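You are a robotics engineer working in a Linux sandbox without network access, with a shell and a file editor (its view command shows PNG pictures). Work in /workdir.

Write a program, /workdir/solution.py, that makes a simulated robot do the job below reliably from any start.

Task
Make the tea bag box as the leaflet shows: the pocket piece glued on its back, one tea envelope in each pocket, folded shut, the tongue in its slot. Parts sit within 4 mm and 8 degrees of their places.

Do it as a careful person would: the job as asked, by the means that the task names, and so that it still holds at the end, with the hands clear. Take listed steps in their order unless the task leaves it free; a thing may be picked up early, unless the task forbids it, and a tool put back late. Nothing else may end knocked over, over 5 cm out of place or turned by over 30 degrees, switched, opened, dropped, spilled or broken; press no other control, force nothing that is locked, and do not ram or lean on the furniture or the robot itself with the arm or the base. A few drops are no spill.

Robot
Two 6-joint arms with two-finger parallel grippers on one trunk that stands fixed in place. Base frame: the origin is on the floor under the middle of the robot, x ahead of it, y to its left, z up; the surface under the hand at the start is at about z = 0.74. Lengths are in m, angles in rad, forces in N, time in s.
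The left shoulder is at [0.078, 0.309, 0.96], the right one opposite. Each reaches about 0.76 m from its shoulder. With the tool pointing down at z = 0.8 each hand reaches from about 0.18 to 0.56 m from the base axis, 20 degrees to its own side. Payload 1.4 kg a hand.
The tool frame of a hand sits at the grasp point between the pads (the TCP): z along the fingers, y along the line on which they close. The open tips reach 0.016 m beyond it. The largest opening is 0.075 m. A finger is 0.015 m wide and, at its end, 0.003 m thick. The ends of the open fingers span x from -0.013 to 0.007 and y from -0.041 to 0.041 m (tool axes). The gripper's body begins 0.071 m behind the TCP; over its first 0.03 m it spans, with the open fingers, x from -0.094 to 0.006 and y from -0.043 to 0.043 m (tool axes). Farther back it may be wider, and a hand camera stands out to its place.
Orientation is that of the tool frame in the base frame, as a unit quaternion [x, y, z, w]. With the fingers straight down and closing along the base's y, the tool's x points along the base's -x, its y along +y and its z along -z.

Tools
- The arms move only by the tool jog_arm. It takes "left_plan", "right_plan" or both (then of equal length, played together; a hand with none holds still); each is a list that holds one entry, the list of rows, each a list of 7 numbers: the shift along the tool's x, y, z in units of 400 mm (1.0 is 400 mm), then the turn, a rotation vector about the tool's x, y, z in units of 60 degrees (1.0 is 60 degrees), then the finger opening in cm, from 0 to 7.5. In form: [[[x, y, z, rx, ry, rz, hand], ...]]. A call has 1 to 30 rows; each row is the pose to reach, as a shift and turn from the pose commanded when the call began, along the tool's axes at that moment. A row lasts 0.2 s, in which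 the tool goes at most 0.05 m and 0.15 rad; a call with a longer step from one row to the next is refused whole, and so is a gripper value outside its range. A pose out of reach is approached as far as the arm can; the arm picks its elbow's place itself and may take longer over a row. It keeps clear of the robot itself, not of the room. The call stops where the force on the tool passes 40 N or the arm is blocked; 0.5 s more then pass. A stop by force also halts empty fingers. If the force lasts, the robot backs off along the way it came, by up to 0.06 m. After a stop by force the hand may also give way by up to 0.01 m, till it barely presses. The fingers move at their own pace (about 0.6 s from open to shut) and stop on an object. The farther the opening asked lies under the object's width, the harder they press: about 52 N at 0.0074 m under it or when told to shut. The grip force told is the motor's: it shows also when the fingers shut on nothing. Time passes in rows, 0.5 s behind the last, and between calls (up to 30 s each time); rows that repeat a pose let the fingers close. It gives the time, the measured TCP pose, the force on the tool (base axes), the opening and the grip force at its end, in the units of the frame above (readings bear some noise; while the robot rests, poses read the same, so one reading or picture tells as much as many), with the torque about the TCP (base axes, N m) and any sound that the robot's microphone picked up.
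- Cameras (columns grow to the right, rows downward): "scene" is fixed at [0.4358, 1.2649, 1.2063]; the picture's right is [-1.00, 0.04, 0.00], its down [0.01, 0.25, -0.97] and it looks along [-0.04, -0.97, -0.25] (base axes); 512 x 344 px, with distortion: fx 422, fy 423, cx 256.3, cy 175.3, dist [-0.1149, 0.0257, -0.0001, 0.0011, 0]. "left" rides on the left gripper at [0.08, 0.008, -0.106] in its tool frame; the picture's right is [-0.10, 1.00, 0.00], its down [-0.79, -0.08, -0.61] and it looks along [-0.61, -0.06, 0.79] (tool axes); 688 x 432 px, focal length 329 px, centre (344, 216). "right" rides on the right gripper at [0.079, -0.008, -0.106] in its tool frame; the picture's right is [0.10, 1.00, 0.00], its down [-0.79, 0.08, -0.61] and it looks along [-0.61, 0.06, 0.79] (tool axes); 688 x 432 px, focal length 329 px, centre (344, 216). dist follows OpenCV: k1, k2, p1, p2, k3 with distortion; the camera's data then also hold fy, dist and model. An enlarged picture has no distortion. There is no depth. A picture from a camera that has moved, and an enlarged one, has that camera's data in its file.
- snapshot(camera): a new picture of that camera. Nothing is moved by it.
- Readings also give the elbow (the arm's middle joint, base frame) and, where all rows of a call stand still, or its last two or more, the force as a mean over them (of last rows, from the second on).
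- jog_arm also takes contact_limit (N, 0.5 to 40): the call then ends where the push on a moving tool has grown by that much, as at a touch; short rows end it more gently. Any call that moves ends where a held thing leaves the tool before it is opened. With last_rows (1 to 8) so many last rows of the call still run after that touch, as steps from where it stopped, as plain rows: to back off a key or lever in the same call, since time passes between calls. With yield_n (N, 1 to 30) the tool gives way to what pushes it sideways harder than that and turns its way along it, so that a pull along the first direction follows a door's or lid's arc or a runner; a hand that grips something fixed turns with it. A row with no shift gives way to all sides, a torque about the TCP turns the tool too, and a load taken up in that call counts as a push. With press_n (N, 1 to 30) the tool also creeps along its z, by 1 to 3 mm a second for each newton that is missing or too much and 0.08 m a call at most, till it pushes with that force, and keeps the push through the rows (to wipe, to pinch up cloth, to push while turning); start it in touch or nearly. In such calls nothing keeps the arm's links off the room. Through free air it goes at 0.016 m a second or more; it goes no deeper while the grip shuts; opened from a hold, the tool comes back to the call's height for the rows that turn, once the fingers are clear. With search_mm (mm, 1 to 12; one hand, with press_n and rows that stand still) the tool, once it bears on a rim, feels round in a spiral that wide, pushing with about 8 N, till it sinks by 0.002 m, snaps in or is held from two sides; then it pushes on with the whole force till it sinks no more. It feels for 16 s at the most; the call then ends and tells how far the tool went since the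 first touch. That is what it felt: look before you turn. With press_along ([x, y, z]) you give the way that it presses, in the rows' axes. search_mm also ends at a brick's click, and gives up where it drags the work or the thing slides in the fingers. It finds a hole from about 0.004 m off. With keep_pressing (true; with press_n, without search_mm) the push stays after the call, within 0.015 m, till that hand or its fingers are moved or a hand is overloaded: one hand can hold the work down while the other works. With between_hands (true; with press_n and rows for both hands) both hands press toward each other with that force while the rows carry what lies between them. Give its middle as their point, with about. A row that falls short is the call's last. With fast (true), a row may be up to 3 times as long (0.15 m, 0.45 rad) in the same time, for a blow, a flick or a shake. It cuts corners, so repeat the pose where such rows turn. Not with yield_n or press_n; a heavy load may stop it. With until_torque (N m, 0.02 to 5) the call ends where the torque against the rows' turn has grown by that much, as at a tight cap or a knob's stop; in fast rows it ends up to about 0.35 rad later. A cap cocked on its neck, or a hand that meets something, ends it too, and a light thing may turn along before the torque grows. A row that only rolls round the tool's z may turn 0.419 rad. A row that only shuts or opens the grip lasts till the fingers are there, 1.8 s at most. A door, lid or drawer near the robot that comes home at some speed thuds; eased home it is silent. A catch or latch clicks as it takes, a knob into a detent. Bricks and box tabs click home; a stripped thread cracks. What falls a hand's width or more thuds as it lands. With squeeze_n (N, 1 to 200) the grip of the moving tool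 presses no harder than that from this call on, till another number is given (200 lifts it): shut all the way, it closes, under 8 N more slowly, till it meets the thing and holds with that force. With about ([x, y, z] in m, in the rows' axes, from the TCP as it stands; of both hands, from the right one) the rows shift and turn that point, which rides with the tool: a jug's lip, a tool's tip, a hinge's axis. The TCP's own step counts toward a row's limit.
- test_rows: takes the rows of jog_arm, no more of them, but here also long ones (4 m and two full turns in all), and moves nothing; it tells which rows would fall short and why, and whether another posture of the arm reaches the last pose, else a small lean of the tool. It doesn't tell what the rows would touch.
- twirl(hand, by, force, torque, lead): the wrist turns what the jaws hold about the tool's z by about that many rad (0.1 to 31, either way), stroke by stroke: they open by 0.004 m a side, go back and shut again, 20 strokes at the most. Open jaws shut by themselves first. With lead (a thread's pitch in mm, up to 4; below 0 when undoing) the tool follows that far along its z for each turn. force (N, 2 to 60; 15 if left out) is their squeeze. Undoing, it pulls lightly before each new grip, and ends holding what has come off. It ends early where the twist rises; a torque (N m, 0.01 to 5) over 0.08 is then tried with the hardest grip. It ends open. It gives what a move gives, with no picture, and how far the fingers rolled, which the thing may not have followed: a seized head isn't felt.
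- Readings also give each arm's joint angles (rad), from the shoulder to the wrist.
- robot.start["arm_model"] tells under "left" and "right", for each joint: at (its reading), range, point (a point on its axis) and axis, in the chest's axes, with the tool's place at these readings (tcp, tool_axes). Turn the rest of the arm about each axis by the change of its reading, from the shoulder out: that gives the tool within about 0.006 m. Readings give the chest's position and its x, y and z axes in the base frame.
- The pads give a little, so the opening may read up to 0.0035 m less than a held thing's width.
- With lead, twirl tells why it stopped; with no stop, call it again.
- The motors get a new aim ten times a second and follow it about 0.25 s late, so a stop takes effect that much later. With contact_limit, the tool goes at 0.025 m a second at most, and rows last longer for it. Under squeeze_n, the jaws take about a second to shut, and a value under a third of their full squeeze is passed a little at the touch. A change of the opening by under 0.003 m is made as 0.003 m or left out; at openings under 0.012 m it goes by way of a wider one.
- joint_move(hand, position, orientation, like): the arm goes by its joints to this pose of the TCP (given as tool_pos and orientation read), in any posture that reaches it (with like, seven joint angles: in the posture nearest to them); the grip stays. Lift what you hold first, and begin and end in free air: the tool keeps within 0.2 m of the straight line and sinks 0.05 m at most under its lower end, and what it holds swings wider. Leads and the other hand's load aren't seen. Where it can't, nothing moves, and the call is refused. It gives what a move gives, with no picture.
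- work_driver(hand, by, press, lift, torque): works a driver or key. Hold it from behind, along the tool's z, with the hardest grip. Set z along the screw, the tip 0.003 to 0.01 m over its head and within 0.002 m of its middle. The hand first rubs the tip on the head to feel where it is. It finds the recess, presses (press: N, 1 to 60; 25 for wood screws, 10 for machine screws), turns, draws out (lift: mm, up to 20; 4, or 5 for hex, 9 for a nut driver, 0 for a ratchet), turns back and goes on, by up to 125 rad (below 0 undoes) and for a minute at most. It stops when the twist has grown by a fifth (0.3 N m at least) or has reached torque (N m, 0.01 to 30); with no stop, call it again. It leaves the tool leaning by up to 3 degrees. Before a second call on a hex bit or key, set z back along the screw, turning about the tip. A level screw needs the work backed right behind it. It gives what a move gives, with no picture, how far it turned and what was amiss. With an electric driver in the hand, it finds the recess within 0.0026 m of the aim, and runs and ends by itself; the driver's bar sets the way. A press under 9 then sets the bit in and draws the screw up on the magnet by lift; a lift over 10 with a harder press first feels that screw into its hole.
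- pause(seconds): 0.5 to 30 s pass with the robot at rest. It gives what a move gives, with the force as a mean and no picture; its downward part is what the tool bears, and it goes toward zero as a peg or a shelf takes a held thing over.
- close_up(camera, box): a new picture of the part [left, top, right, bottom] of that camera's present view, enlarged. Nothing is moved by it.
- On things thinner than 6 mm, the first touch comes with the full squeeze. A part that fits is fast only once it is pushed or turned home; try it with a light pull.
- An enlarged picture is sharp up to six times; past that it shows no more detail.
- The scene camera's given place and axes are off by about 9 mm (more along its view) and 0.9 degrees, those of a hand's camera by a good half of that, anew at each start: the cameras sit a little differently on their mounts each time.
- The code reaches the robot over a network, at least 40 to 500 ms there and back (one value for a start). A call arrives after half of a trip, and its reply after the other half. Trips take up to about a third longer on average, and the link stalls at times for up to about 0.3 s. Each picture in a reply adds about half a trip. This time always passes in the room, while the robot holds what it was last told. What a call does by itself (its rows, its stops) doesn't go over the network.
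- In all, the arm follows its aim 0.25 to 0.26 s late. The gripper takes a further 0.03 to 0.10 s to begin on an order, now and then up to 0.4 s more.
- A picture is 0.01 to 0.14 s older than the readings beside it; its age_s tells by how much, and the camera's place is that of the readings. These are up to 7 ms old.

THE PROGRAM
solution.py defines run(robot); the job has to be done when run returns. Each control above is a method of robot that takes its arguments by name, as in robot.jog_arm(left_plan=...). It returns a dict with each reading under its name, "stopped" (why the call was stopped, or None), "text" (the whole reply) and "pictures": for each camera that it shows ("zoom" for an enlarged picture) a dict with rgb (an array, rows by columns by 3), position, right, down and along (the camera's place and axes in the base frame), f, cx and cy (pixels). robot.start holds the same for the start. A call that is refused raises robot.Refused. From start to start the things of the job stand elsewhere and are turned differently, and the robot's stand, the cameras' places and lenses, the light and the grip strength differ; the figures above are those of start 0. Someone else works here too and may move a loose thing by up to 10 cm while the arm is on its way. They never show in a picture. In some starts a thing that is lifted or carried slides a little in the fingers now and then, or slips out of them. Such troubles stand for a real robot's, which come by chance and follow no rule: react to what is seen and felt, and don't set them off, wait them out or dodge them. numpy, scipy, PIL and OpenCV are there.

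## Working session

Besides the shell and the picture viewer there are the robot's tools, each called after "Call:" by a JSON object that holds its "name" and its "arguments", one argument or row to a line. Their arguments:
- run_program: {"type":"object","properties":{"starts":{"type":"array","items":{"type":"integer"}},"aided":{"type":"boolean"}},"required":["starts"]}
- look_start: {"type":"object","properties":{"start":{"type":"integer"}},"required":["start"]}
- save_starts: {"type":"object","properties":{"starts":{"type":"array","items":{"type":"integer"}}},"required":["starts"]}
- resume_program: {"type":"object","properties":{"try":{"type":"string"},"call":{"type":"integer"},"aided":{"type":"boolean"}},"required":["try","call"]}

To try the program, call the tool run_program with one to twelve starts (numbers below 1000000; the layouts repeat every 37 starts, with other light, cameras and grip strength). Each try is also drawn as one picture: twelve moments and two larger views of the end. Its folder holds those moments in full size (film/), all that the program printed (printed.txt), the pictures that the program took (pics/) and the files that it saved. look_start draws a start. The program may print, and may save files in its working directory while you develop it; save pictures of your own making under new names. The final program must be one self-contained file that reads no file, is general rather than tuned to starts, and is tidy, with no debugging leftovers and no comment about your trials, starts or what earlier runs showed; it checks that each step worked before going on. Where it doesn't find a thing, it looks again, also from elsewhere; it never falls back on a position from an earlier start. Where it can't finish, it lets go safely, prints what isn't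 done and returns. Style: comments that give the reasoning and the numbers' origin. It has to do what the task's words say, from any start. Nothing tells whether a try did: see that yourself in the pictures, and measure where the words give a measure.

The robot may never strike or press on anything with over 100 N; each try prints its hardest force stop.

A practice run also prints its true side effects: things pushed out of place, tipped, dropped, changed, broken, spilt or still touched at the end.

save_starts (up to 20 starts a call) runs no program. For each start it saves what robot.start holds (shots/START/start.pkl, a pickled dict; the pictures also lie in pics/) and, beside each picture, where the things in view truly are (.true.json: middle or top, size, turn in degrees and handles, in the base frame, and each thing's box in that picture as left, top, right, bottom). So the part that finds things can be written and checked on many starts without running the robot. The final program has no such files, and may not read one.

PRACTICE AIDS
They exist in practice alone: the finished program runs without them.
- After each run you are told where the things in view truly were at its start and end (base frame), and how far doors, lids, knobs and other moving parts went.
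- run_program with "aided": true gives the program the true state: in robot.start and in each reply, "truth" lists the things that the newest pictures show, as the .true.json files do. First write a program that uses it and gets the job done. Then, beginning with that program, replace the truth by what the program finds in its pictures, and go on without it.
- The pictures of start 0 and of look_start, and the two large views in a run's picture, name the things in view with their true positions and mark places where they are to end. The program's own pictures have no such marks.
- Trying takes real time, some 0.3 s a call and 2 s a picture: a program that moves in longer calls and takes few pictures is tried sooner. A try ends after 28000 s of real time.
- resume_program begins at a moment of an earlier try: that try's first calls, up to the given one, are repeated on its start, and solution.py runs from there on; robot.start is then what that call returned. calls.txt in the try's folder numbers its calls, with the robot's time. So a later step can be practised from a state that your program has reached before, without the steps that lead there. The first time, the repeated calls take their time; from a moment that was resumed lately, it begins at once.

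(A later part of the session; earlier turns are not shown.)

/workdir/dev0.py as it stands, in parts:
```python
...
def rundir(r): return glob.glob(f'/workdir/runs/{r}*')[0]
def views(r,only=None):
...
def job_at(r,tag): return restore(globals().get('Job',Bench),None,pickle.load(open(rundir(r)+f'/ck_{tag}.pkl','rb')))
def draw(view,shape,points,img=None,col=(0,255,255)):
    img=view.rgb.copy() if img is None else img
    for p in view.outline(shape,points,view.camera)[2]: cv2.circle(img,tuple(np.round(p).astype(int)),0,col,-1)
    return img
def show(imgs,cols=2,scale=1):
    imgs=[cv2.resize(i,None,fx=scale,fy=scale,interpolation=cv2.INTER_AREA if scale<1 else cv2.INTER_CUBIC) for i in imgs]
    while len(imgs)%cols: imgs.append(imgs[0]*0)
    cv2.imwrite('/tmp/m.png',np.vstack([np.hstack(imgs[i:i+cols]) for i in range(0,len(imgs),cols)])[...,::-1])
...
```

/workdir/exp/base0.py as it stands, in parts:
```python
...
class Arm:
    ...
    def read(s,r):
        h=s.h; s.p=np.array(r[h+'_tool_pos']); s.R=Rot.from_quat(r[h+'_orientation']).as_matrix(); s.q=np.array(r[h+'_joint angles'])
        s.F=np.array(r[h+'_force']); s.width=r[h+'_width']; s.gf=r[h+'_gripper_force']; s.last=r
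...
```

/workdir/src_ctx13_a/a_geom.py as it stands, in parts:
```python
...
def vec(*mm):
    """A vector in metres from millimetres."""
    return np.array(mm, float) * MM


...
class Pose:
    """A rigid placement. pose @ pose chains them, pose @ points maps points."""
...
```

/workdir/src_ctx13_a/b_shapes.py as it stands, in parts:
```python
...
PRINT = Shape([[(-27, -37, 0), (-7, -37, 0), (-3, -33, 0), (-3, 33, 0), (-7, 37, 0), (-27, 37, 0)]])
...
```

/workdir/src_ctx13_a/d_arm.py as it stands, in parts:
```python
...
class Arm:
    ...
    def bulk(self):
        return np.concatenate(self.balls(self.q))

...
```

Call:
{"name": "run_program", "arguments": {
  "starts": [3,4,5,6,7,8],
  "aided": true
}}

```text
start 3: the program ran to its end; ended at 1128 s after 773 calls; force stops 0; side effects: none; picture: runs/079_start3/film.png
truly, at the start (base frame, m): tea bag box middle [0.497, 0.048, 0.741], turned -164.0 degrees; pleated pocket piece middle [0.431, 0.317, 0.792], turned -71.0 degrees; tea envelope middle [0.573, -0.21, 0.782], turned -97.0 degrees; tea envelope middle [0.395, -0.188, 0.782], turned -97.0 degrees; tea envelope middle [0.484, -0.199, 0.782], turned -97.0 degrees; sachet board middle [0.484, -0.199, 0.753], turned -97.0 degrees; tea bag box front middle [0.462, 0.172, 0.741], turned to 0.0 degrees (shut 90.0, open 0.0); tea bag box bottom middle [0.479, 0.111, 0.741], turned to 0.0 degrees (shut 90.0, open 0.0); tea bag box tongue middle [0.53, -0.068, 0.741], turned to 0.0 degrees (shut 90.0, open 0.0); tea bag box flap middle [0.524, -0.049, 0.741], turned to 0.0 degrees (shut 90.0, open 0.0); tea bag box top middle [0.515, -0.015, 0.741], turned to 0.0 degrees (shut 90.0, open 0.0); glue board middle [0.486, 0.335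, 0.765], turned -71.0 degrees; craft glue middle [0.566, 0.362, 0.814], turned -71.0 degrees
truly, at the end (base frame, m): tea bag box middle [0.497, 0.048, 0.741], turned -164.0 degrees; pleated pocket piece middle [0.313, 0.202, 0.758], turned -50.0 degrees; tea envelope middle [0.573, -0.21, 0.782], turned -97.0 degrees; tea envelope middle [0.395, -0.188, 0.782], turned -97.0 degrees; tea envelope middle [0.484, -0.199, 0.782], turned -97.0 degrees; glue board middle [0.486, 0.335, 0.765], turned -72.0 degrees; craft glue middle [0.567, 0.363, 0.814], turned -73.0 degrees; sachet board middle [0.484, -0.199, 0.753], turned -97.0 degrees; tea bag box front middle [0.462, 0.172, 0.741], turned to -0.0 degrees (shut 90.0, open 0.0); tea bag box bottom middle [0.479, 0.111, 0.741], turned to 0.1 degrees (shut 90.0, open 0.0); tea bag box tongue middle [0.53, -0.068, 0.741], turned to -0.0 degrees (shut 90.0, open 0.0); tea bag box flap middle [0.524, -0.049, 0.741], turned to -0.0 degrees (shut 90.0, open 0.0)
truly, parts that move: tea bag box front turns from 90 (shut) to 0 (open) degrees: 0 at the start, 0 to 0 on the way, -0 at the end; tea bag box bottom turns from 90 (shut) to 0 (open) degrees: 0 at the start, 0 to 0.1 on the way, 0.1 at the end; tea bag box tongue turns from 90 (shut) to 0 (open) degrees: 0 at the start, 0 to 0 on the way, -0 at the end; tea bag box flap turns from 90 (shut) to 0 (open) degrees: 0 at the start, 0 to 0 on the way, -0 at the end; tea bag box top turns from 90 (shut) to 0 (open) degrees: 0 at the start, 0 to 0.2 on the way, 0.2 at the end
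Trying to set the pocket piece on the back: the piece keeps sliding in the fingers.
Trying to set the pocket piece on the back: the piece keeps sliding in the fingers.
Trying to set the pocket piece on the back: the piece keeps sliding in the fingers.
Trying to set the pocket piece on the back: the left hand cannot reach ([500.9  55.6 791.6] mm, [108.  140.8  -3.9] deg).
Trying to set the pocket piece on the back: the left hand cannot reach ([501.3  53.1 790.8] mm, [108.6 141.8  -2.4] deg).
Not done: set the pocket piece on the back; put the green envelope in; put the yellow envelope in; put the purple envelope in; slide the envelopes home; fold the box shut.

start 4: the program ran to its end; ended at 1181 s after 1077 calls; force stops 0; side effects: none; picture: runs/079_start4/film.png
truly, at the start (base frame, m): tea bag box middle [0.431, 0.126, 0.741], turned 125.0 degrees; pleated pocket piece middle [0.358, 0.385, 0.792], turned -100.0 degrees; tea envelope middle [0.519, -0.115, 0.782], turned -88.0 degrees; tea envelope middle [0.339, -0.121, 0.782], turned -88.0 degrees; tea envelope middle [0.429, -0.118, 0.782], turned -88.0 degrees; tea bag box top middle [0.377, 0.088, 0.741], turned to 0.0 degrees (shut 90.0, open 0.0); tea bag box flap middle [0.349, 0.068, 0.741], turned to 0.0 degrees (shut 90.0, open 0.0); tea bag box tongue middle [0.333, 0.057, 0.741], turned to 0.0 degrees (shut 90.0, open 0.0); tea bag box bottom middle [0.485, 0.163, 0.741], turned to 0.0 degrees (shut 90.0, open 0.0); craft glue middle [0.499, 0.361, 0.814], turned -100.0 degrees; tea bag box front middle [0.537, 0.199, 0.741], turned to 0.0 degrees (shut 90.0, open 0.0); glue board middle [0.415, 0.375, 0.765], turned -100.0 degrees; sachet board middle [0.429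, -0.118, 0.753], turned -88.0 degrees
truly, at the end (base frame, m): tea bag box middle [0.324, 0.138, 0.741], turned -3.0 degrees; pleated pocket piece middle [0.325, 0.139, 0.759], turned -3.0 degrees; tea envelope middle [0.326, 0.129, 0.763], turned -3.0 degrees; tea bag box flap middle [0.326, 0.169, 0.78], turned to 90.9 degrees (shut 90.0, open 0.0); tea bag box top middle [0.326, 0.184, 0.761], turned to 91.4 degrees (shut 90.0, open 0.0); tea bag box tongue middle [0.325, 0.154, 0.775], turned to 98.9 degrees (shut 90.0, open 0.0); tea bag box front middle [0.324, 0.138, 0.778], turned to 89.6 degrees (shut 90.0, open 0.0); tea bag box bottom middle [0.322, 0.093, 0.76], turned to 91.2 degrees (shut 90.0, open 0.0); glue board middle [0.415, 0.375, 0.765], turned -100.0 degrees; craft glue middle [0.499, 0.361, 0.814], turned -99.0 degrees; sachet board middle [0.428, -0.118, 0.753], turned -88.0 degrees
truly, parts that move: tea bag box top turns from 90 (shut) to 0 (open) degrees: 0 at the start, 0 to 91.6 on the way, 91.4 at the end; tea bag box flap turns from 90 (shut) to 0 (open) degrees: 0 at the start, -1.8 to 90.9 on the way, 90.9 at the end; tea bag box tongue turns from 90 (shut) to 0 (open) degrees: 0 at the start, 0 to 167.8 on the way, 98.9 at the end; tea bag box bottom turns from 90 (shut) to 0 (open) degrees: 0 at the start, 0 to 91.4 on the way, 91.2 at the end; tea bag box front turns from 90 (shut) to 0 (open) degrees: 0 at the start, 0 to 98.7 on the way, 89.6 at the end
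Trying to fold the box shut: the tongue has not caught in its slot.
Trying to fold the box shut: the box is not where it was.

start 5: the program ran to its end; ended at 1017 s after 763 calls; force stops 0; side effects: cozy pockets is still touched; picture: runs/079_start5/film.png
truly, at the start (base frame, m): tea bag box middle [0.425, 0.023, 0.741], turned -64.0 degrees; pleated pocket piece middle [0.398, 0.274, 0.792], turned -96.0 degrees; tea envelope middle [0.514, -0.203, 0.782], turned -80.0 degrees; tea envelope middle [0.337, -0.236, 0.782], turned -80.0 degrees; tea envelope middle [0.426, -0.22, 0.782], turned -80.0 degrees; tea bag box front middle [0.31, -0.033, 0.741], turned to 0.0 degrees (shut 90.0, open 0.0); tea bag box bottom middle [0.367, -0.005, 0.741], turned to 0.0 degrees (shut 90.0, open 0.0); sachet board middle [0.426, -0.22, 0.753], turned -80.0 degrees; tea bag box top middle [0.485, 0.052, 0.741], turned to 0.0 degrees (shut 90.0, open 0.0); tea bag box flap middle [0.516, 0.067, 0.741], turned to 0.0 degrees (shut 90.0, open 0.0); tea bag box tongue middle [0.533, 0.076, 0.741], turned to 0.0 degrees (shut 90.0, open 0.0); glue board middle [0.455, 0.268, 0.765], turned -96.0 degrees; craft glue middle [0.54, 0.259, 0.814], turned -96.0 degrees; leaflet middle [0.702, -0.046, 0.873], turned -91.0 degrees
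truly, at the end (base frame, m): tea bag box middle [0.414, 0.03, 0.741], turned 24.0 degrees; pleated pocket piece middle [0.413, 0.029, 0.759], turned 24.0 degrees; tea envelope middle [0.415, 0.02, 0.745], turned 24.0 degrees; tea envelope middle [0.416, 0.02, 0.754], turned 24.0 degrees; tea envelope middle [0.416, 0.021, 0.763], turned 24.0 degrees; tea bag box top middle [0.387, 0.09, 0.745], turned to 12.4 degrees (shut 90.0, open 0.0); tea bag box flap middle [0.373, 0.121, 0.753], turned to 1.4 degrees (shut 90.0, open 0.0); tea bag box tongue middle [0.366, 0.138, 0.757], turned to -0.0 degrees (shut 90.0, open 0.0); tea bag box bottom middle [0.44, -0.028, 0.749], turned to 24.4 degrees (shut 90.0, open 0.0); tea bag box front middle [0.463, -0.081, 0.775], turned to 0.5 degrees (shut 90.0, open 0.0); glue board middle [0.455, 0.268, 0.765], turned -96.0 degrees; craft glue middle [0.541, 0.259, 0.814], turned -97.0 degrees; sachet board middle [0.426, -0.22, 0.753], turned -80.0 degrees; leaflet middle [0.702, -0.046, 0.873], turned -91.0 degrees
truly, parts that move: tea bag box front turns from 90 (shut) to 0 (open) degrees: 0 at the start, 0 to 1.8 on the way, 0.5 at the end; tea bag box bottom turns from 90 (shut) to 0 (open) degrees: 0 at the start, 0 to 54 on the way, 24.4 at the end; tea bag box top turns from 90 (shut) to 0 (open) degrees: 0 at the start, 0 to 29.3 on the way, 12.4 at the end; tea bag box flap turns from 90 (shut) to 0 (open) degrees: 0 at the start, 0 to 2.2 on the way, 1.4 at the end; tea bag box tongue turns from 90 (shut) to 0 (open) degrees: 0 at the start, 0 to 0 on the way, -0 at the end
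Trying to fold the box shut: the right hand cannot reach ([ 502.5 -169.6  770.7] mm, [  33.8 -155.2  -64.3] deg).
Trying to fold the box shut: the right hand cannot reach ([ 502.2 -172.3  771.8] mm, [  33.5 -155.5  -64.2] deg).

start 6: the program ran to its end; ended at 747 s after 624 calls; force stops 0; side effects: cozy pockets broken; picture: runs/079_start6/film.png
truly, at the start (base frame, m): tea bag box middle [0.51, 0.035, 0.741], turned -47.0 degrees; pleated pocket piece middle [0.454, 0.349, 0.792], turned -91.0 degrees; tea envelope middle [0.565, -0.205, 0.782], turned -85.0 degrees; tea envelope middle [0.385, -0.22, 0.782], turned -85.0 degrees; tea envelope middle [0.475, -0.212, 0.782], turned -85.0 degrees; tea bag box bottom middle [0.463, -0.009, 0.741], turned to 0.0 degrees (shut 90.0, open 0.0); tea bag box front middle [0.417, -0.053, 0.741], turned to 0.0 degrees (shut 90.0, open 0.0); tea bag box top middle [0.558, 0.081, 0.741], turned to 0.0 degrees (shut 90.0, open 0.0); tea bag box flap middle [0.583, 0.105, 0.741], turned to 0.0 degrees (shut 90.0, open 0.0); tea bag box tongue middle [0.598, 0.118, 0.741], turned to 0.0 degrees (shut 90.0, open 0.0); glue board middle [0.512, 0.348, 0.765], turned -91.0 degrees; craft glue middle [0.597, 0.346, 0.814], turned -91.0 degrees; sachet board middle [0.475, -0.212, 0.753], turned -85.0 degrees
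truly, at the end (base frame, m): tea bag box middle [0.51, 0.035, 0.741], turned -47.0 degrees; pleated pocket piece middle [0.51, 0.035, 0.759], turned -47.0 degrees; tea envelope middle [0.565, -0.205, 0.782], turned -85.0 degrees; tea envelope middle [0.385, -0.22, 0.782], turned -85.0 degrees; tea envelope middle [0.475, -0.212, 0.782], turned -85.0 degrees; sachet board middle [0.475, -0.212, 0.753], turned -85.0 degrees; glue board middle [0.511, 0.348, 0.765], turned -91.0 degrees; craft glue middle [0.596, 0.347, 0.814], turned -91.0 degrees; tea bag box front middle [0.417, -0.053, 0.741], turned to -0.0 degrees (shut 90.0, open 0.0); tea bag box bottom middle [0.463, -0.009, 0.741], turned to 0.0 degrees (shut 90.0, open 0.0)
truly, parts that move: tea bag box bottom turns from 90 (shut) to 0 (open) degrees: 0 at the start, 0 to 0.1 on the way, 0 at the end; tea bag box front turns from 90 (shut) to 0 (open) degrees: 0 at the start, 0 to 0 on the way, -0 at the end; tea bag box top turns from 90 (shut) to 0 (open) degrees: 0 at the start, 0 to 0.2 on the way, 0.2 at the end; tea bag box flap turns from 90 (shut) to 0 (open) degrees: 0 at the start, 0 to 0 on the way, -0 at the end; tea bag box tongue turns from 90 (shut) to 0 (open) degrees: 0 at the start, 0 to 0 on the way, -0 at the end
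Trying to put the green envelope in: the right hand was stopped on its way.
Trying to put the green envelope in: the left hand was stopped on its way.
Trying to put the green envelope in: the left hand was stopped on its way.
Trying to put the green envelope in: the fingers have missed the box.
Trying to put the green envelope in: the fingers have missed the box.
Not done: put the green envelope in; put the yellow envelope in; put the purple envelope in; slide the envelopes home; fold the box shut.

start 7: the program ran to its end; ended at 1265 s after 1063 calls; force stops 0; side effects: none; picture: runs/079_start7/film.png
truly, at the start (base frame, m): tea bag box middle [0.365, -0.049, 0.741], turned -110.0 degrees; pleated pocket piece middle [0.269, 0.248, 0.792], turned -85.0 degrees; tea envelope middle [0.422, -0.286, 0.782], turned -89.0 degrees; tea envelope middle [0.332, -0.288, 0.782], turned -89.0 degrees; tea bag box front middle [0.244, -0.004, 0.741], turned to 0.0 degrees (shut 90.0, open 0.0); tea bag box bottom middle [0.304, -0.026, 0.741], turned to 0.0 degrees (shut 90.0, open 0.0); sachet board middle [0.332, -0.288, 0.753], turned -89.0 degrees; tea bag box top middle [0.427, -0.071, 0.741], turned to 0.0 degrees (shut 90.0, open 0.0); craft glue middle [0.411, 0.26, 0.814], turned -85.0 degrees; tea bag box flap middle [0.459, -0.083, 0.741], turned to 0.0 degrees (shut 90.0, open 0.0); glue board middle [0.327, 0.253, 0.765], turned -85.0 degrees; tea bag box tongue middle [0.477, -0.09, 0.741], turned to 0.0 degrees (shut 90.0, open 0.0); leaflet middle [0.701, -0.085, 0.873], turned -96.0 degrees
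truly, at the end (base frame, m): tea bag box middle [0.323, -0.058, 0.741], turned 6.0 degrees; pleated pocket piece middle [0.323, -0.058, 0.759], turned 5.0 degrees; tea envelope middle [0.324, -0.066, 0.763], turned 5.0 degrees; craft glue middle [0.411, 0.26, 0.814], turned -88.0 degrees; sachet board middle [0.332, -0.286, 0.753], turned -89.0 degrees; glue board middle [0.327, 0.253, 0.765], turned -85.0 degrees; tea bag box bottom middle [0.327, -0.103, 0.76], turned to 91.5 degrees (shut 90.0, open 0.0); tea bag box front middle [0.323, -0.059, 0.778], turned to 89.2 degrees (shut 90.0, open 0.0); tea bag box tongue middle [0.321, -0.042, 0.775], turned to 95.5 degrees (shut 90.0, open 0.0); tea bag box flap middle [0.32, -0.028, 0.78], turned to 91.4 degrees (shut 90.0, open 0.0); tea towel middle [0.526, 0.517, 0.761], its own corners [[0.407, 0.588, 0.747], [0.407, 0.432, 0.759], [0.643, 0.446, 0.747], [0.643, 0.587, 0.747]], 32% lying open; tea bag box top middle [0.319, -0.013, 0.761], turned to 91.0 degrees (shut 90.0, open 0.0); linen tray middle [0.525, 0.515, 0.76], turned -90.0 degrees
truly, parts that move: tea bag box front turns from 90 (shut) to 0 (open) degrees: 0 at the start, 0 to 89.9 on the way, 89.2 at the end; tea bag box bottom turns from 90 (shut) to 0 (open) degrees: 0 at the start, 0 to 91.6 on the way, 91.5 at the end; tea bag box top turns from 90 (shut) to 0 (open) degrees: 0 at the start, 0 to 91.3 on the way, 91 at the end; tea bag box flap turns from 90 (shut) to 0 (open) degrees: 0 at the start, -1.2 to 91.4 on the way, 91.4 at the end; tea bag box tongue turns from 90 (shut) to 0 (open) degrees: 0 at the start, 0 to 170.9 on the way, 95.5 at the end
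The box is made.

start 8: the program ran to its end; ended at 688 s after 506 calls; force stops 0; side effects: none; picture: runs/079_start8/film.png
truly, at the start (base frame, m): tea bag box middle [0.347, -0.015, 0.741], turned 42.0 degrees; pleated pocket piece middle [0.293, 0.246, 0.792], turned -81.0 degrees; tea envelope middle [0.466, -0.256, 0.782], turned -88.0 degrees; tea envelope middle [0.286, -0.262, 0.782], turned -88.0 degrees; tea envelope middle [0.376, -0.259, 0.782], turned -88.0 degrees; tea bag box top middle [0.303, 0.034, 0.741], turned to 0.0 degrees (shut 90.0, open 0.0); tea bag box flap middle [0.28, 0.06, 0.741], turned to 0.0 degrees (shut 90.0, open 0.0); tea bag box tongue middle [0.267, 0.074, 0.741], turned to 0.0 degrees (shut 90.0, open 0.0); sachet board middle [0.376, -0.259, 0.753], turned -88.0 degrees; craft glue middle [0.434, 0.268, 0.814], turned -81.0 degrees; tea bag box bottom middle [0.391, -0.064, 0.741], turned to 0.0 degrees (shut 90.0, open 0.0); glue board middle [0.35, 0.255, 0.765], turned -81.0 degrees; tea bag box front middle [0.433, -0.111, 0.741], turned to 0.0 degrees (shut 90.0, open 0.0); leaflet middle [0.723, -0.143, 0.873], turned -71.0 degrees
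truly, at the end (base frame, m): tea bag box middle [0.358, 0.001, 0.741], turned 159.0 degrees; pleated pocket piece middle [0.357, 0.001, 0.759], turned 159.0 degrees; tea envelope middle [0.349, -0.023, 0.746], turned 159.0 degrees; tea envelope middle [0.249, -0.263, 0.759], turned -88.0 degrees; tea envelope middle [0.376, -0.259, 0.782], turned -88.0 degrees; craft glue middle [0.435, 0.268, 0.814], turned -81.0 degrees; glue board middle [0.35, 0.255, 0.765], turned -81.0 degrees; sachet board middle [0.376, -0.259, 0.753], turned -88.0 degrees; tea bag box tongue middle [0.315, -0.11, 0.758], turned to -0.0 degrees (shut 90.0, open 0.0); tea bag box flap middle [0.322, -0.092, 0.753], turned to 1.3 degrees (shut 90.0, open 0.0); tea bag box front middle [0.404, 0.121, 0.741], turned to 0.3 degrees (shut 90.0, open 0.0); tea bag box top middle [0.334, -0.06, 0.745], turned to 12.7 degrees (shut 90.0, open 0.0); tea bag box bottom middle [0.381, 0.062, 0.741], turned to 0.2 degrees (shut 90.0, open 0.0); tea towel middle [0.576, 0.517, 0.761], its own corners [[0.457, 0.588, 0.747], [0.457, 0.432, 0.759], [0.693, 0.446, 0.747], [0.693, 0.587, 0.747]], 32% lying open; linen tray middle [0.575, 0.515, 0.76], turned -90.0 degrees
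truly, parts that move: tea bag box top turns from 90 (shut) to 0 (open) degrees: 0 at the start, 0 to 29.8 on the way, 12.7 at the end; tea bag box flap turns from 90 (shut) to 0 (open) degrees: 0 at the start, 0 to 1.5 on the way, 1.3 at the end; tea bag box tongue turns from 90 (shut) to 0 (open) degrees: 0 at the start, 0 to 0 on the way, -0 at the end; tea bag box bottom turns from 90 (shut) to 0 (open) degrees: 0 at the start, 0 to 1.3 on the way, 0.2 at the end; tea bag box front turns from 90 (shut) to 0 (open) degrees: 0 at the start, 0 to 0.3 on the way, 0.3 at the end
Trying to put the yellow envelope in: no room to lay the yellow down.
Trying to put the yellow envelope in: no room to lay the yellow down.
Trying to put the yellow envelope in: no room to lay the yellow down.
Trying to put the yellow envelope in: no room to lay the yellow down.
Trying to put the yellow envelope in: no room to lay the yellow down.
Not done: put the yellow envelope in; put the purple envelope in; slide the envelopes home; fold the box shut.
```

```bash
cd /workdir && ls runs | tail -6 && for s in 3 4 5 6 7 8; do echo == $s; grep -E 'PIECE OFF|across' runs/079_start$s/out.txt | tail -3 | cut -c1-170; done
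```

```text
079_start3
079_start4
079_start5
079_start6
079_start7
079_start8
== 3
== 4
#326 t399   across 0.9969 [0.9] [1.02 0.63 4.97] [-0.89 0.97] cam [-117.58 -270.26 195.34]
#333 t404   across 1.0 [0.93] [0. 0.63 0. ] [-0.33 -0.28] cam [-117.52 -270.28 195.26]
#333 t404 PIECE OFFSET aimed [0.13 0.63 5.94] camera end -0.0878 dropped [-0.33 0. -0.28]
== 5
#330 t448   across 0.9934 [0.91] [-1.34 -0.39 6.05] [1.29 1.08] cam [143.38 270.54 196.62]
#337 t454   across 0.9938 [0.93] [-0. -0.39 0. ] [ 0.31 -0.29] cam [143.4 270.46 196.47]
#337 t454 PIECE OFFSET aimed [-0.05 -0.39 7.13] camera end 0.1135 dropped [ 0.31 0. -0.29]
== 6
#371 t430   across 1.0 [0.73] [-0.9 0.46 6.86] [1.01 0.66] cam [ 231.82 -259.84 207.98]
#378 t435   across 1.0 [0.91] [0. 0.46 0. ] [ 0.57 -0.71] cam [ 231.78 -259.83 208.12]
#378 t435 PIECE OFFSET aimed [0.11 0.46 7.52] camera end 0.1101 dropped [ 0.57 0. -0.71]
== 7
#286 t392   across 0.9971 [0.88] [-0.66 -0.27 6.71] [0.77 1.23] cam [ 8.87 284.19 222.05]
#294 t398   across 1.0 [0.93] [ 0. -0.27 0. ] [-0.33 0.27] cam [ 8.83 284.11 222.01]
#294 t398 PIECE OFFSET aimed [ 0.11 -0.27 7.94] camera end 0.1024 dropped [-0.33 0. 0.27]
== 8
#301 t416   across 1.0 [0.99] [ 1.32 -0.16 6.25] [-1.3 1.12] cam [ 21.91 -285.79 216.07]
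#308 t421   across 1.0 [1.] [ 0. -0.16 0. ] [-0.26 0.12] cam [ 22.13 -285.86 216.01]
#308 t421 PIECE OFFSET aimed [ 0.02 -0.16 7.36] camera end -0.0831 dropped [-0.26 0. 0.12]
```

```bash
cd /workdir && awk '/DONE spread/{c=1} c' runs/079_start3/out.txt | grep -v ' spot \|  ease ' | head -48 | cut -c1-170
```

```text
#321 t445 DONE spread the glue box=[497.  48. 741.]/-164.0/0 piece=[310. 191. 758.]/-147.0/0 envelope=[ 573. -210.  782.]/-97.0/90 envelope=[ 395. -188.  782.]/-97.0/90 e
#321 t445 == checkpoint s3
#324 t450   sight piece 0.8895 ([316.2 190.5 738.2] mm, [ -0.4  -0.2 122.9] deg) [ 2.08 -0.78 -2.36]
#329 t456   sight piece 0.8551 ([315.5 189.7 738.1] mm, [ -0.2  -0.3 122.5] deg) [-0.79 -0.8 -0.09]
#335 t465   shut on piece 0.0676 8.9 [-1.9 -0.2 0.6]
#339 t470   held piece 0.8603 ([-7.2 -0.8 25.8] mm, [-179.1   -0.5   17.7] deg) [-1.5 -0.78 1.28] [-0.08 -0.86 0.43]
#340 t470   gauge [0.85 0.79] [-0.14 0.38 0.27] [-0.35 -0.13 -0.33]
#348 t481   unmoved -2 0.1518
#348 t481   held piece 0.5944 ([-7.1 -0.  28.7] mm, [179.2  -0.6 -13.5] deg) [0.2 0.4 2.68] [-0.07 -2.55 -0.33]
#348 t481   sight box 0.9435 ([503.1  46.2 740.5] mm, [ -0.4   0.1 105.7] deg) [-0.1 -2.13 -0.99]
#348 t481   hover 0.02 2.58 [ 1.22 2.23 -1.69]
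#352 t488   unmoved 8 0.372
#352 t488   held piece 0.8802 ([-8.3 -0.5 29.9] mm, [179.8   0.2  -7.9] deg) [-1.21 -0.55 1.12] [ 0.3 -3.59 0.52]
#353 t488   gauge [0.85 0.71] [-0.2 0.07 0.41] [ 0.04 -0.25 -0.07]
#363 t502   unmoved 0 0.454
#363 t502   held piece 0.716 ([-8.  -0.1 30.7] mm, [179.5  -0.4  -9.9] deg) [0.59 0.37 0.39] [-0.22 1.51 -0.35]
#363 t502   sight box 0.9837 ([503.7  45.9 740.6] mm, [ -0.3   0.  105.7] deg) [ 0.54 -0.33 0.03]
#363 t502   hover 0.02 4.5523 [ 4.28 -1.51 4.85]
#370 t509   unmoved 0 0.9789
#370 t509   sight box 0.9916 ([504.   45.7 740.4] mm, [ -0.2   0.  105.7] deg) [ 0.3 -0.17 -0.2 ]
#370 t509   hover 0.02 0.0988 [-0.06 -0.02 0.93]
#375 t517   unmoved 0 0.4617
#375 t517   held piece 0.869 ([-8.4 -0.7 29.9] mm, [-179.8   -0.4    7.9] deg) [-0.4 -0.55 -0.77] [ 0.24 -1.24 0.5 ]
#376 t517   gauge [0.86 0.72] [-0.19 0.19 0.41] [-0.01 -0.27 -0.15]
#380 t524   unmoved 0 0.4521
#380 t524   held piece 0.6725 ([-8.  -0.2 30.6] mm, [179.7  -0.3  -9.8] deg) [0.58 0.25 0.32] [-0.03 1.47 -0.26]
#380 t524   sight box 0.952 ([503.8  44.9 740.9] mm, [ -0.3  -0.  105.6] deg) [-0.16 -0.86 0.57]
#380 t524   hover 0.02 1.1458 [ 0.18 1.07 -1.72]
#385 t531   unmoved 0 0.4633
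#385 t531   held piece 0.8631 ([-8.4 -0.7 30. ] mm, [-179.7   -0.4    7.9] deg) [-0.43 -0.48 -0.63] [ 0.15 -1.2 0.46]
#386 t531   gauge [0.85 0.72] [-0.13 0.23 0.31] [-0.08 -0.23 -0.2 ]
#391 t539   unmoved 0 0.464
#391 t539   held piece 0.6374 ([-7.9 -0.4 30.6] mm, [-179.6    0.     9.9] deg) [0.57 0.07 0.28] [ 0.07 1.46 -0.09]
#391 t539   sight box 0.9524 ([503.9  45.4 740.6] mm, [ -0.1  -0.1 105.6] deg) [ 0.07 0.57 -0.38]
#391 t539   hover 0.02 0.6037 [-0.47 -0.11 0.32]
#397 t548   unmoved 0 0.4583
#397 t548   held piece 0.875 ([-8.3 -0.7 29.9] mm, [-179.7   -0.4    8. ] deg) [-0.37 -0.35 -0.69] [ 0.04 -1.21 0.28]
#398 t548   gauge [0.86 0.71] [-0.18 0.29 0.4 ] [-0.18 -0.26 -0.22]
#408 t562   unmoved 0 0.4525
#408 t562   held piece 0.6647 ([-7.9 -0.3 30.6] mm, [179.6  -0.2  -9.9] deg) [0.59 0.19 0.27] [-0.1 1.48 -0.15]
#408 t562   sight box 0.9457 ([503.9  45.  741. ] mm, [ -0.3   0.  105.6] deg) [-0.03 -0.47 0.41]
#408 t562   hover 0.02 4.4734 [ 4.15 -1.64 3.83]
#412 t566   unmoved 0 0.9831
#412 t566   sight box 0.959 ([504.6  45.5 741. ] mm, [ -0.2  -0.1 105.7] deg) [0.78 0.53 0.02]
#412 t566   hover 0.02 0.466 [-0.44 -0.11 0.09]
#414 t571 TROUBLE set the pocket piece on the back the piece keeps sliding in the fingers box=[497.  48. 741.]/-164.0/0 piece=[311. 190. 845.]/-147.0/6 envelope=[ 573. -2
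#428 t593   lay ([316.3 202.6 740. ] mm, [  -0.   -0. -139.] deg) 5
#431 t599   unmoved 0 0.4668
```

```bash
cd /workdir && awk '/DONE set the/{c=1} c' runs/079_start6/out.txt | grep -v ' spot ' | sed 's/box=.*\[\x27  File/ [File/' | head -42 | cut -c1-210; echo; awk '/DONE put the green/{c=1} c' runs/079_start8/out.txt | grep -v ' spot ' | sed 's/box=.*\[\x27  File/ [File/' | head -14 | cut -c1-170
```

```text
#378 t435 DONE set the pocket piece on the back box=[510.  35. 741.]/-47.0/0 piece=[510.  35. 759.]/-47.0/0 envelope=[ 565. -205.  782.]/-85.0/90 envelope=[ 385. -220.  782.]/-85.0/90 envelope=[ 475. -212.  782
#378 t435 == checkpoint s4
#378 t435   places 1.5
#378 t435   box [('left', 3), ('left', 7)] ([317.9  52.1 741.5] mm, [ 0.  0. 69.] deg)
#379 t439    !! ['right hand out of reach, approached as far as the arm can: row 1 (row 1: the arm would meet the other arm; short by 0.036 m and 0.07 rad)']
#379 t439 TROUBLE put the green envelope in the right hand was stopped on its way box=[510.  35. 741.]/-47.0/0 piece=[510.  35. 759.]/-47.0/0 envelope=[ 565. -205.  782.]/-85.0/90 envelope=[ 385. -220.  782.]/-
#383 t444    !! ['left hand out of reach, approached as far as the arm can: row 2 (row 2: the arm would meet the other arm; short by 0.008 m and 0.0 rad)']
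#393 t460   places 1.5
#393 t460   box [('left', 3), ('left', 7)] ([317.9  52.1 741.5] mm, [ 0.  0. 69.] deg)
#394 t464   ease take the box 1.1899
#398 t470   sight box 0.9853 ([506.8  26.7 741.6] mm, [   0.2   -0.2 -136.8] deg) [ 1.57 -0.86 0.36]
#402 t473   sight box 0.9528 ([507.4  27.6 741.5] mm, [   0.1   -0.1 -136.9] deg) [ 0.66 0.91 -0.05]
#408 t480   shut on box 0.0675 9.1 [0.8 0.7 1.6]
#410 t484    !! ['stopped in row 8 (left hand): the held thing left the tool; the commanded pose is now the measured one']
#410 t484 TROUBLE put the green envelope in the left hand was stopped on its way box=[510.  35. 741.]/-47.0/0 piece=[510.  35. 759.]/-47.0/0 envelope=[ 565. -205.  782.]/-85.0/90 envelope=[ 385. -220.  782.]/-8
#450 t537   places 1.5
#450 t537   box [('left', 3), ('left', 7)] ([317.9  52.1 741.5] mm, [ 0.  0. 69.] deg)
#451 t541   ease take the box 1.096
#455 t547   sight box 0.9858 ([507.   27.7 740.5] mm, [   0.3   -0.4 -136.8] deg) [-0.75 0.17 2.34]
#462 t552   sight box 0.944 ([507.2  26.9 741.3] mm, [  -0.1    0.1 -136.9] deg) [ 0.2 -0.8 0.8]
#471 t560   sight box 0.9153 ([507.2  26.8 741.3] mm, [  -0.1   -0.  -137. ] deg) [-0.02 -0.06 0.05]
#477 t564   sight box 0.9649 ([507.   27.5 740.4] mm, [  -0.1    0.  -136.9] deg) [-0.27 0.69 -0.99]
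#484 t572   shut on box 0.067 6.9 [-2.7 0.9 1.4]
#486 t576    !! ['stopped in row 8 (left hand): the held thing left the tool; the commanded pose is now the measured one']
#486 t576 TROUBLE put the green envelope in the left hand was stopped on its way box=[510.  35. 741.]/-47.0/0 piece=[510.  35. 759.]/-47.0/0 envelope=[ 565. -205.  782.]/-85.0/90 envelope=[ 385. -220.  782.]/-8
#529 t632   places 1.5
#529 t632   box [('left', 3), ('left', 7)] ([317.9  52.1 741.5] mm, [ 0.  0. 69.] deg)
#530 t636   ease take the box 1.0878
#534 t642   sight box 0.9803 ([507.5  28.  740.1] mm, [   0.1    0.  -136.8] deg) [-0.84 1.12 2.2 ]
#543 t649   sight box 0.961 ([506.5  26.3 740.4] mm, [  -0.1    0.1 -137.1] deg) [-1.03 -1.74 0.27]
#549 t656    !! ['heard: crack', 'stopped in row 1 (left hand): the held thing left the tool; the commanded pose is now the measured one']
#549 t656   shut on box 0.0653 0.6 [-4.2 2.9 -0.1]
#549 t656 TROUBLE put the green envelope in the fingers have missed the box box=[510.  35. 741.]/-47.0/0 piece=[510.  35. 759.]/-47.0/0 envelope=[ 565. -205.  782.]/-85.0/90 envelope=[ 385. -220.  782.]/-85.0/9
#586 t705   places 1.5
#586 t705   box [('left', 3), ('left', 7)] ([317.9  52.1 741.5] mm, [ 0.  0. 69.] deg)
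#587 t709   ease take the box 1.1405
#590 t713   sight box 0.7745 ([507.3  27.7 740.6] mm, [  -0.3    0.5 -136.9] deg) [-0.89 -0.94 2.11]
#600 t722   sight box 0.687 ([510.9  29.9 740.9] mm, [  -1.2    0.4 -137.2] deg) [3.62 2.13 0.31]
#608 t728   sight box 0.6907 ([512.2  30.6 740.6] mm, [  -1.4    0.3 -137.3] deg) [ 1.25 0.77 -0.3 ]
#612 t731   sight box 0.6432 ([512.   31.3 739.8] mm, [  -1.5    0.2 -137.4] deg) [-0.11 0.68 -0.74]
#617 t737   shut on box 0.0665 0.3 [-2.3 1.1 0.5]
#617 t737 TROUBLE put the green envelope in the fingers have missed the box box=[510.  35. 741.]/-47.0/0 piece=[510.  35. 759.]/-47.0/0 envelope=[ 565. -205.  782.]/-85.0/90 envelope=[ 385. -220.  782.]/-85.0/9

#442 t596 DONE put the green envelope in box=[358.   1. 741.]/159.0/0 piece=[357.   1. 759.]/159.0/0 envelope=[349. -23. 746.]/159.0/2 envelope=[ 286. -262.  782.]/-88.0/
#442 t596 == checkpoint s5
#443 t596   ease take the yellow 2.2576
#446 t601   sight yellow 0.9785 ([ 270.6 -262.7  781.7] mm, [ 125.9    2.1 -126.5] deg) [-8.61 2.71 5.28]
#452 t606   sight yellow 0.9684 ([ 269.5 -262.2  782.3] mm, [ 125.6    2.5 -126.7] deg) [-1.13 0.59 0.58]
#458 t615   shut on yellow 0.0557 5.8 [ 0. -0.5 3.1]
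#459 t617   ease lay the yellow down 0.15
#459 t617 TROUBLE put the yellow envelope in no room to lay the yellow down box=[358.   1. 741.]/159.0/0 piece=[357.   1. 759.]/159.0/0 envelope=[349. -23. 746.]/159.0/2 
#468 t630   ease lay the yellow down 0.15
#468 t630 TROUBLE put the yellow envelope in no room to lay the yellow down box=[358.   1. 741.]/159.0/0 piece=[357.   1. 759.]/159.0/0 envelope=[349. -23. 746.]/159.0/2 
#478 t645   ease lay the yellow down 0.15
#478 t645 TROUBLE put the yellow envelope in no room to lay the yellow down box=[358.   1. 741.]/159.0/0 piece=[357.   1. 759.]/159.0/0 envelope=[349. -23. 746.]/159.0/2 
#489 t660   ease lay the yellow down 0.15
#489 t660 TROUBLE put the yellow envelope in no room to lay the yellow down box=[358.   1. 741.]/159.0/0 piece=[357.   1. 759.]/159.0/0 envelope=[349. -23. 746.]/159.0/2 
```

```bash
cd /workdir && for s in 4 7; do echo == $s; awk '/DONE slide/{c=1} c' runs/079_start$s/out.txt | grep -E 'holding|tuck|shut [0-9]|heard|front at|TROUBLE|wing' | sed -E 's/\(\[[^)]*\)//; s/box=[^ ]* *[^ ]* *[^ ]* *[^ ]*\/0 //' | cut -c1-150 | head -22; done; grep -E 'places|ease|  box ' runs/079_start5/out.txt | tail -8 | cut -c1-150
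```

```text
== 4
#796 t906   holding left [ 1.26 -0.82 -1.48] [-1.1 1.6 6.7]
#852 t957   holding right [-5.48 -0.88 -3.73] [-0.4 -2. 7.6]
#859 t964   wing [12. 2. 4.] 0.7884 [12. 2. 5.] 0.7684 [12. 3. 96.] 0.4082 front=89.4 bottom=91.3 tongue=-0.0 flap=1.3 top=12.9
#919 t1019   wing [ 5. -0. 3.] 0.2957 [ 4. -1. 96.] 0.9324 [ 5. -1. 96.] 0.9257 front=89.5 bottom=91.3 tongue=95.0 flap=-0.6 top=5.3
#943 t1042   wing [14. 1. 3.] 0.3105 [13. 5. 99.] 0.9592 [ 13. 4. 108.] 0.9452 front=89.4 bottom=91.3 tongue=95.0 flap=1.2 top=14.4
#957 t1054   front at [-11.63 0.09 -0.31] [ 0.6 -0.7 6.2]
#1009 t1100   tuck -11.5 9 [-11.57 11.33 8.8 ] gap 1.2 tongue=95.0 flap=75.6 front=89.5 bottom=91.2 top=88.1 [-0.9 1.8 1.4]
#1013 t1103   tuck -10.6687 5.4 [-9.91 11.12 5.38] gap 1.0 tongue=95.0 flap=83.6 front=89.5 bottom=91.2 top=89.5 [-1. 0.8 2.4]
#1018 t1108    !! ['heard: click']
#1026 t1116   shut 0.0 0.8036 1 front=89.6 bottom=91.2 tongue=98.9 flap=90.9 top=91.4
#1029 t1120   shut 0.0 0.1892 1 flap=90.9 tongue=98.9 front=89.6 top=91.4 bottom=91.2
#1029 t1120 TROUBLE fold the box shut the tongue has not caught in its slot piece=[325. 139. 759.]/-3.0/0 envelope=[326. 129. 745.]/-3.0/0 envelope=[3
#1077 t1181 TROUBLE fold the box shut the box is not where it was piece=[325. 139. 759.]/-3.0/0 envelope=[326. 129. 745.]/-3.0/0 envelope=[323. 129. 7
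== 7
#716 t922   holding left [ 1.79 -1.2 -0.5 ] [-1.6 2.8 6.5]
#769 t975   holding right [-3.54 -1.93 -1.49] [-0.3 -2.4 6.8]
#777 t984   wing [12. 2. 7.] 0.7716 [12. 2. 8.] 0.7778 [ 12. 3. 108.] 0.4172 bottom=91.6 front=89.2 tongue=0.2 flap=1.3 top=12.5
#838 t1046   wing [ 5. 2. -5.] 0.3583 [ 5. -0. 64.] 0.8514 [ 5. -0. 113.] 0.3919 bottom=91.6 front=89.2 tongue=63.6 flap=-0.6 top=5.3
#884 t1092   wing [ 6. 4. 11.] 0.2983 [ 5. -0. 96.] 0.9262 [ 5. -0. 96.] 0.9262 bottom=91.6 front=89.2 tongue=95.5 flap=-0.6 top=5.3
#910 t1119   wing [12. 2. 5.] 0.319 [11. 6. 94.] 0.9724 [11. 5. 94.] 0.9304 bottom=91.5 front=89.2 tongue=95.5 flap=0.9 top=12.0
#927 t1136   front at [-12.15 -0.2 0.09] [-0.6 0.8 5.8]
#977 t1186   tuck -11.5 9 [-10.44 11.02 9.01] gap 0.0 tongue=95.5 flap=73.2 front=89.2 bottom=91.6 top=90.1 [-0.1 2.7 0.7]
#981 t1189   tuck -12.2445 9 [-11.3 10.84 9.37] gap 0.2 tongue=95.5 flap=72.6 bottom=91.6 front=89.2 top=89.2 [-2. 0.9 0.6]
#988 t1195   tuck -13.0975 9 [-14.37 8.75 8.67] gap 2.5 tongue=95.5 flap=78.6 bottom=91.6 front=89.2 top=86.0 [-0.1 -0.5 -0.6]
#994 t1199   tuck -13.0658 9 [-12.8 10.04 8.93] gap 0.8 tongue=95.5 flap=74.0 bottom=91.6 front=89.2 top=88.4 [-1.7 1.6 0.4]
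#998 t1202   tuck -12.304 5.4 [-12.51 10.38 4.8 ] gap 2.0 tongue=95.5 flap=87.1 front=89.2 bottom=91.6 top=87.6 [-1. 1.7 1.4]
#999 t1203    !! ['heard: click']
#1003 t1205   tuck -11.5118 5.4 [-11.94 11.23 4.65] gap 1.9 flap=90.5 tongue=95.5 front=89.2 bottom=91.6 top=87.6 [-0.2 0.8 0.2]
#1008 t1209   tuck -11.0418 5.4 [-10.55 12.3 5.38] gap 2.0 tongue=95.5 flap=90.5 front=89.2 bottom=91.6 top=87.6 [ 1.2 -0.6 0.2]
#1013 t1212   tuck -9.5536 5.4 [-10.27 12.14 5.6 ] gap 2.0 tongue=95.5 flap=90.5 front=89.2 bottom=91.6 top=87.6 [-1.6 2.1 -0.2]
#1017 t1215   tuck -9.2734 5.4 [-9.37 11.15 5.74] gap 2.0 tongue=95.5 flap=90.5 front=89.2 bottom=91.6 top=87.6 [-0.8 1.9 0.3]
#1022 t1219   tuck -8.5668 9 [-8.99 10.95 8.41] gap 2.1 tongue=95.5 flap=90.5 front=89.2 bottom=91.6 top=87.6 [ 0.9 -0.9 -1. ]
#1027 t1222   tuck -7.1865 5.4 [-7.91 10.62 5.74] gap 2.1 tongue=95.5 flap=90.5 front=89.2 bottom=91.6 top=87.6 [-0.5 -0.7 1.8]
#1031 t1225   tuck -6.8122 5.4 [-7.1 11.21 5.45] gap 2.1 tongue=95.5 flap=90.5 front=89.2 bottom=91.6 top=87.6 [-2.3 1.7 -0.5]
#1037 t1229   tuck -6.0042 5.4 [-5.62 10.75 6.02] gap 1.8 tongue=95.5 flap=90.6 front=89.2 bottom=91.6 top=88.1 [-1.5 1.4 -0.6]
#1052 t1245   shut 0.0 0.8103 1 bottom=91.5 front=89.2 tongue=95.5 flap=91.4 top=91.0
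#674 t884   places 1.0
#674 t884   box [('right', 2)] ([412.4  39.5 741.5] mm, [  0.    0.  -65.2] deg)
#675 t897   ease take the box 5.4995
#711 t954   creases 0.9699 ([412.4  40.1 740.2] mm, [  0.5  -0.5 -65.2] deg) [25.7 0.45 10.78 3.18 0.03] box=[411.  37. 741.]/25.0/0 top=12.4 flap=1.4
#716 t959   creases 0.9721 ([413.7  41.3 740.3] mm, [  0.6  -0.6 -65. ] deg) [26.04 -0.13 10.73 3.01 0.13] box=[411.  37. 741.]/25.0/0 top=12.4 flap=1
#733 t977   creases 0.9388 ([413.5  35.9 739.3] mm, [  0.5  -0.5 -65.7] deg) [25.24 0.16 11.02 3.11 0.02] box=[413.  32. 741.]/24.0/0 top=12.4 flap=1.
#748 t999   creases 0.9694 ([414.3  35.8 739.9] mm, [  0.4  -0.6 -65.5] deg) [25.42 0.42 11.26 2.75 -0.12] box=[413.  32. 741.]/24.0/0 top=12.4 flap=1
#763 t1016   creases 0.9318 ([414.1  33.6 739.8] mm, [  0.4  -0.6 -66. ] deg) [24.92 0.5 11.14 3.08 -0.13] box=[414.  30. 741.]/24.0/0 top=12.4 flap=1
```

```bash
cd /workdir && cat > t73.py <<'EOF'
exec(open('/workdir/dev0.py').read())
lg=pickle.load(open(rundir('079_start6')+'/log.pkl','rb'))['log']
for n,name,kw,r in lg:
    if 403<=n<=412 or 481<=n<=487 or 545<=n<=550:
        rows=(kw.get('left_plan') or [[]])[0]
        print(n,name,len(rows),np.round(np.array(rows[-1])*[400,400,400,60,60,60,1],1) if rows else '',{k:v for k,v in kw.items() if 'plan' not in k},np.round(np.array(r.get('left_tool_pos',[0]))*1000,1),r.get('left_width'),r.get('left_gripper_force'),r.get('left_force'))
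job=job_at('079_start6','s4')
a,b=job.left.bulk(),job.right.bulk(); d=np.linalg.norm(a[:,None,:3]-b[:,:3],axis=2)-a[:,None,3]-b[:,3]; i,j=np.unravel_index(d.argmin(),d.shape); print(d.min(),i,j,a[i],b[j]); print(job.left.q,job.right.q,job.left.pose,job.right.pose)
for n,name,kw,r in lg:
    if n==379: print(np.round(np.array(kw['right_plan'][0])*[400,400,400,60,60,60,1],1)[:4], r['left_elbow'],r['right_elbow'])
V=views('079_start6',(402,543)); V2=views('079_start4',(1026,1029)); j4=job_at('079_start4','over')
show([v.rgb for v in V.values()]+[draw(v,PRINT,j4.slot@Pose(vec(-1,0,1.5))@PRINT.points) for v in V2.values()],2,.8)
EOF
python3 t73.py
```

```text
403 jog_arm 2 [-0.2 -0.4  8.5  0.  -0.   0.1  7.5] {} [498.3  19.9 794.2] 0.0745 0.0 [2.7, -2.1, -0.5]
404 jog_arm 2 [ 0.6  0.1 10.  -0.2  0.1  0.1  7.5] {} [500.5  21.5 785.9] 0.0745 0.0 [1.0, -0.1, 0.0]
405 jog_arm 2 [ 0.7  0.2 10.  -0.3  0.1  0.2  7.5] {} [502.3  22.6 775.8] 0.0745 0.0 [-4.1, 2.1, 0.4]
406 jog_arm 2 [ 0.2  0.4  9.3 -0.1  0.1  0.   7.5] {} [502.1  24.8 766. ] 0.0745 0.0 [-5.0, 3.1, 0.2]
407 jog_arm 2 [ 0.   0.   0.  -0.   0.   0.   6.6] {'squeeze_n': 8} [502.8  25.  766.4] 0.0675 8.6 [0.3, -1.3, 0.9]
408 jog_arm 2 [ 0.   0.   0.  -0.   0.   0.   6.6] {'squeeze_n': 8} [502.8  25.  766.3] 0.0675 9.1 [0.8, 0.7, 1.6]
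409 jog_arm 4 [ -8.7   0.3 -28.7   0.   -0.   -0.    6.6] {} [502.5  24.7 781.8] 0.068 11.0 [-2.9, 1.6, -14.9]
410 jog_arm 25 [103.  146.6 -20.3  40.   -1.1 148.2   6.6] {} [440.1  31.8 810.3] 0.0675 0.0 [0.3, -0.2, -0.6]
411 pause 0  {'seconds': 0.5} [440.1  31.8 810.3] 0.0675 0.0 [-0.2, 0.7, -0.2]
412 jog_arm 2 [ 0.   0.   0.  -0.  -0.   0.   7.5] {} [440.1  31.8 810.3] 0.075 0.0 [0.5, 0.6, -0.5]
481 jog_arm 2 [ 0.5  0.3  9.3 -0.   0.  -0.1  7.5] {} [502.7  25.  764.8] 0.075 0.0 [-1.5, 1.2, 1.0]
482 jog_arm 2 [ 0.   0.   0.   0.  -0.   0.   6.6] {'squeeze_n': 8} [502.3  24.6 764.4] 0.0663 15.5 [-0.7, 0.0, 3.5]
483 jog_arm 2 [ 0.   0.   0.   0.  -0.   0.   6.6] {'squeeze_n': 8} [502.6  24.8 764.6] 0.067 7.3 [-3.4, 1.3, 0.9]
484 jog_arm 2 [ 0.   0.   0.   0.  -0.   0.   6.6] {'squeeze_n': 8} [502.6  24.8 764.6] 0.067 6.9 [-2.7, 0.9, 1.4]
485 jog_arm 4 [ -8.7   0.4 -28.7   0.   -0.   -0.    6.6] {} [502.5  25.  781.9] 0.067 6.4 [1.0, -0.8, -10.4]
486 jog_arm 25 [102.4 147.9 -19.2  40.2  -0.9 148.4   6.6] {} [440.6  31.9 807.7] 0.0653 0.1 [1.1, -0.6, -0.8]
487 pause 0  {'seconds': 0.5} [440.6  31.9 807.7] 0.0653 0.0 [0.8, -0.8, -0.6]
545 jog_arm 2 [ 0.2 -0.7  9.1  0.1  0.   0.   7.5] {} [499.3  21.6 781. ] 0.075 0.1 [-4.4, 2.7, 0.6]
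546 jog_arm 2 [ 0.5 -0.5  8.1  0.2  0.   0.2  7.5] {} [500.7  21.5 774.9] 0.075 0.0 [0.3, 0.7, 0.8]
547 jog_arm 2 [ 0.4 -0.1  9.3  0.   0.1  0.2  7.5] {} [503.1  24.  766. ] 0.075 0.1 [-0.2, 0.1, 0.5]
548 jog_arm 2 [ 0.   0.   0.   0.  -0.  -0.   6.6] {'squeeze_n': 8} [502.7  24.6 764.8] 0.0665 5.9 [3.7, -2.1, 3.2]
549 jog_arm 2 [ 0.   0.   0.   0.  -0.  -0.   6.6] {'squeeze_n': 8} [503.5  23.6 765.9] 0.0653 0.6 [-4.2, 2.9, -0.1]
550 pause 0  {'seconds': 0.5} [503.4  23.6 765.9] 0.0653 0.1 [-3.1, 1.6, 0.6]
0.052694613241911645 16 24 [0.33 0.13 1.06 0.04] [0.31 0.04 1.02 0.01]
[0.55 1.18 0.68 1.23 1.78 1.27] [1.14 0.16 1.96 0.57 2.11 1.53] ([492.2  16.3 803.2] mm, [-61.1 158.    4.8] deg) ([274.6  33.8 917.4] mm, [ 33.5 137.1  16.4] deg)
[[ -28.7  -16.8    6.7    3.2    0.5   -3.1    7.5]
 [ -56.   -35.4   10.8    6.1    1.4   -6.1    7.5]
 [ -81.6  -55.3   12.5    8.8    2.7   -8.8    7.5]
 [-105.5  -76.4   11.8   11.1    4.3  -11.4    7.5]] [0.284, 0.161, 1.0621] [0.0869, -0.243, 1.2202]
```

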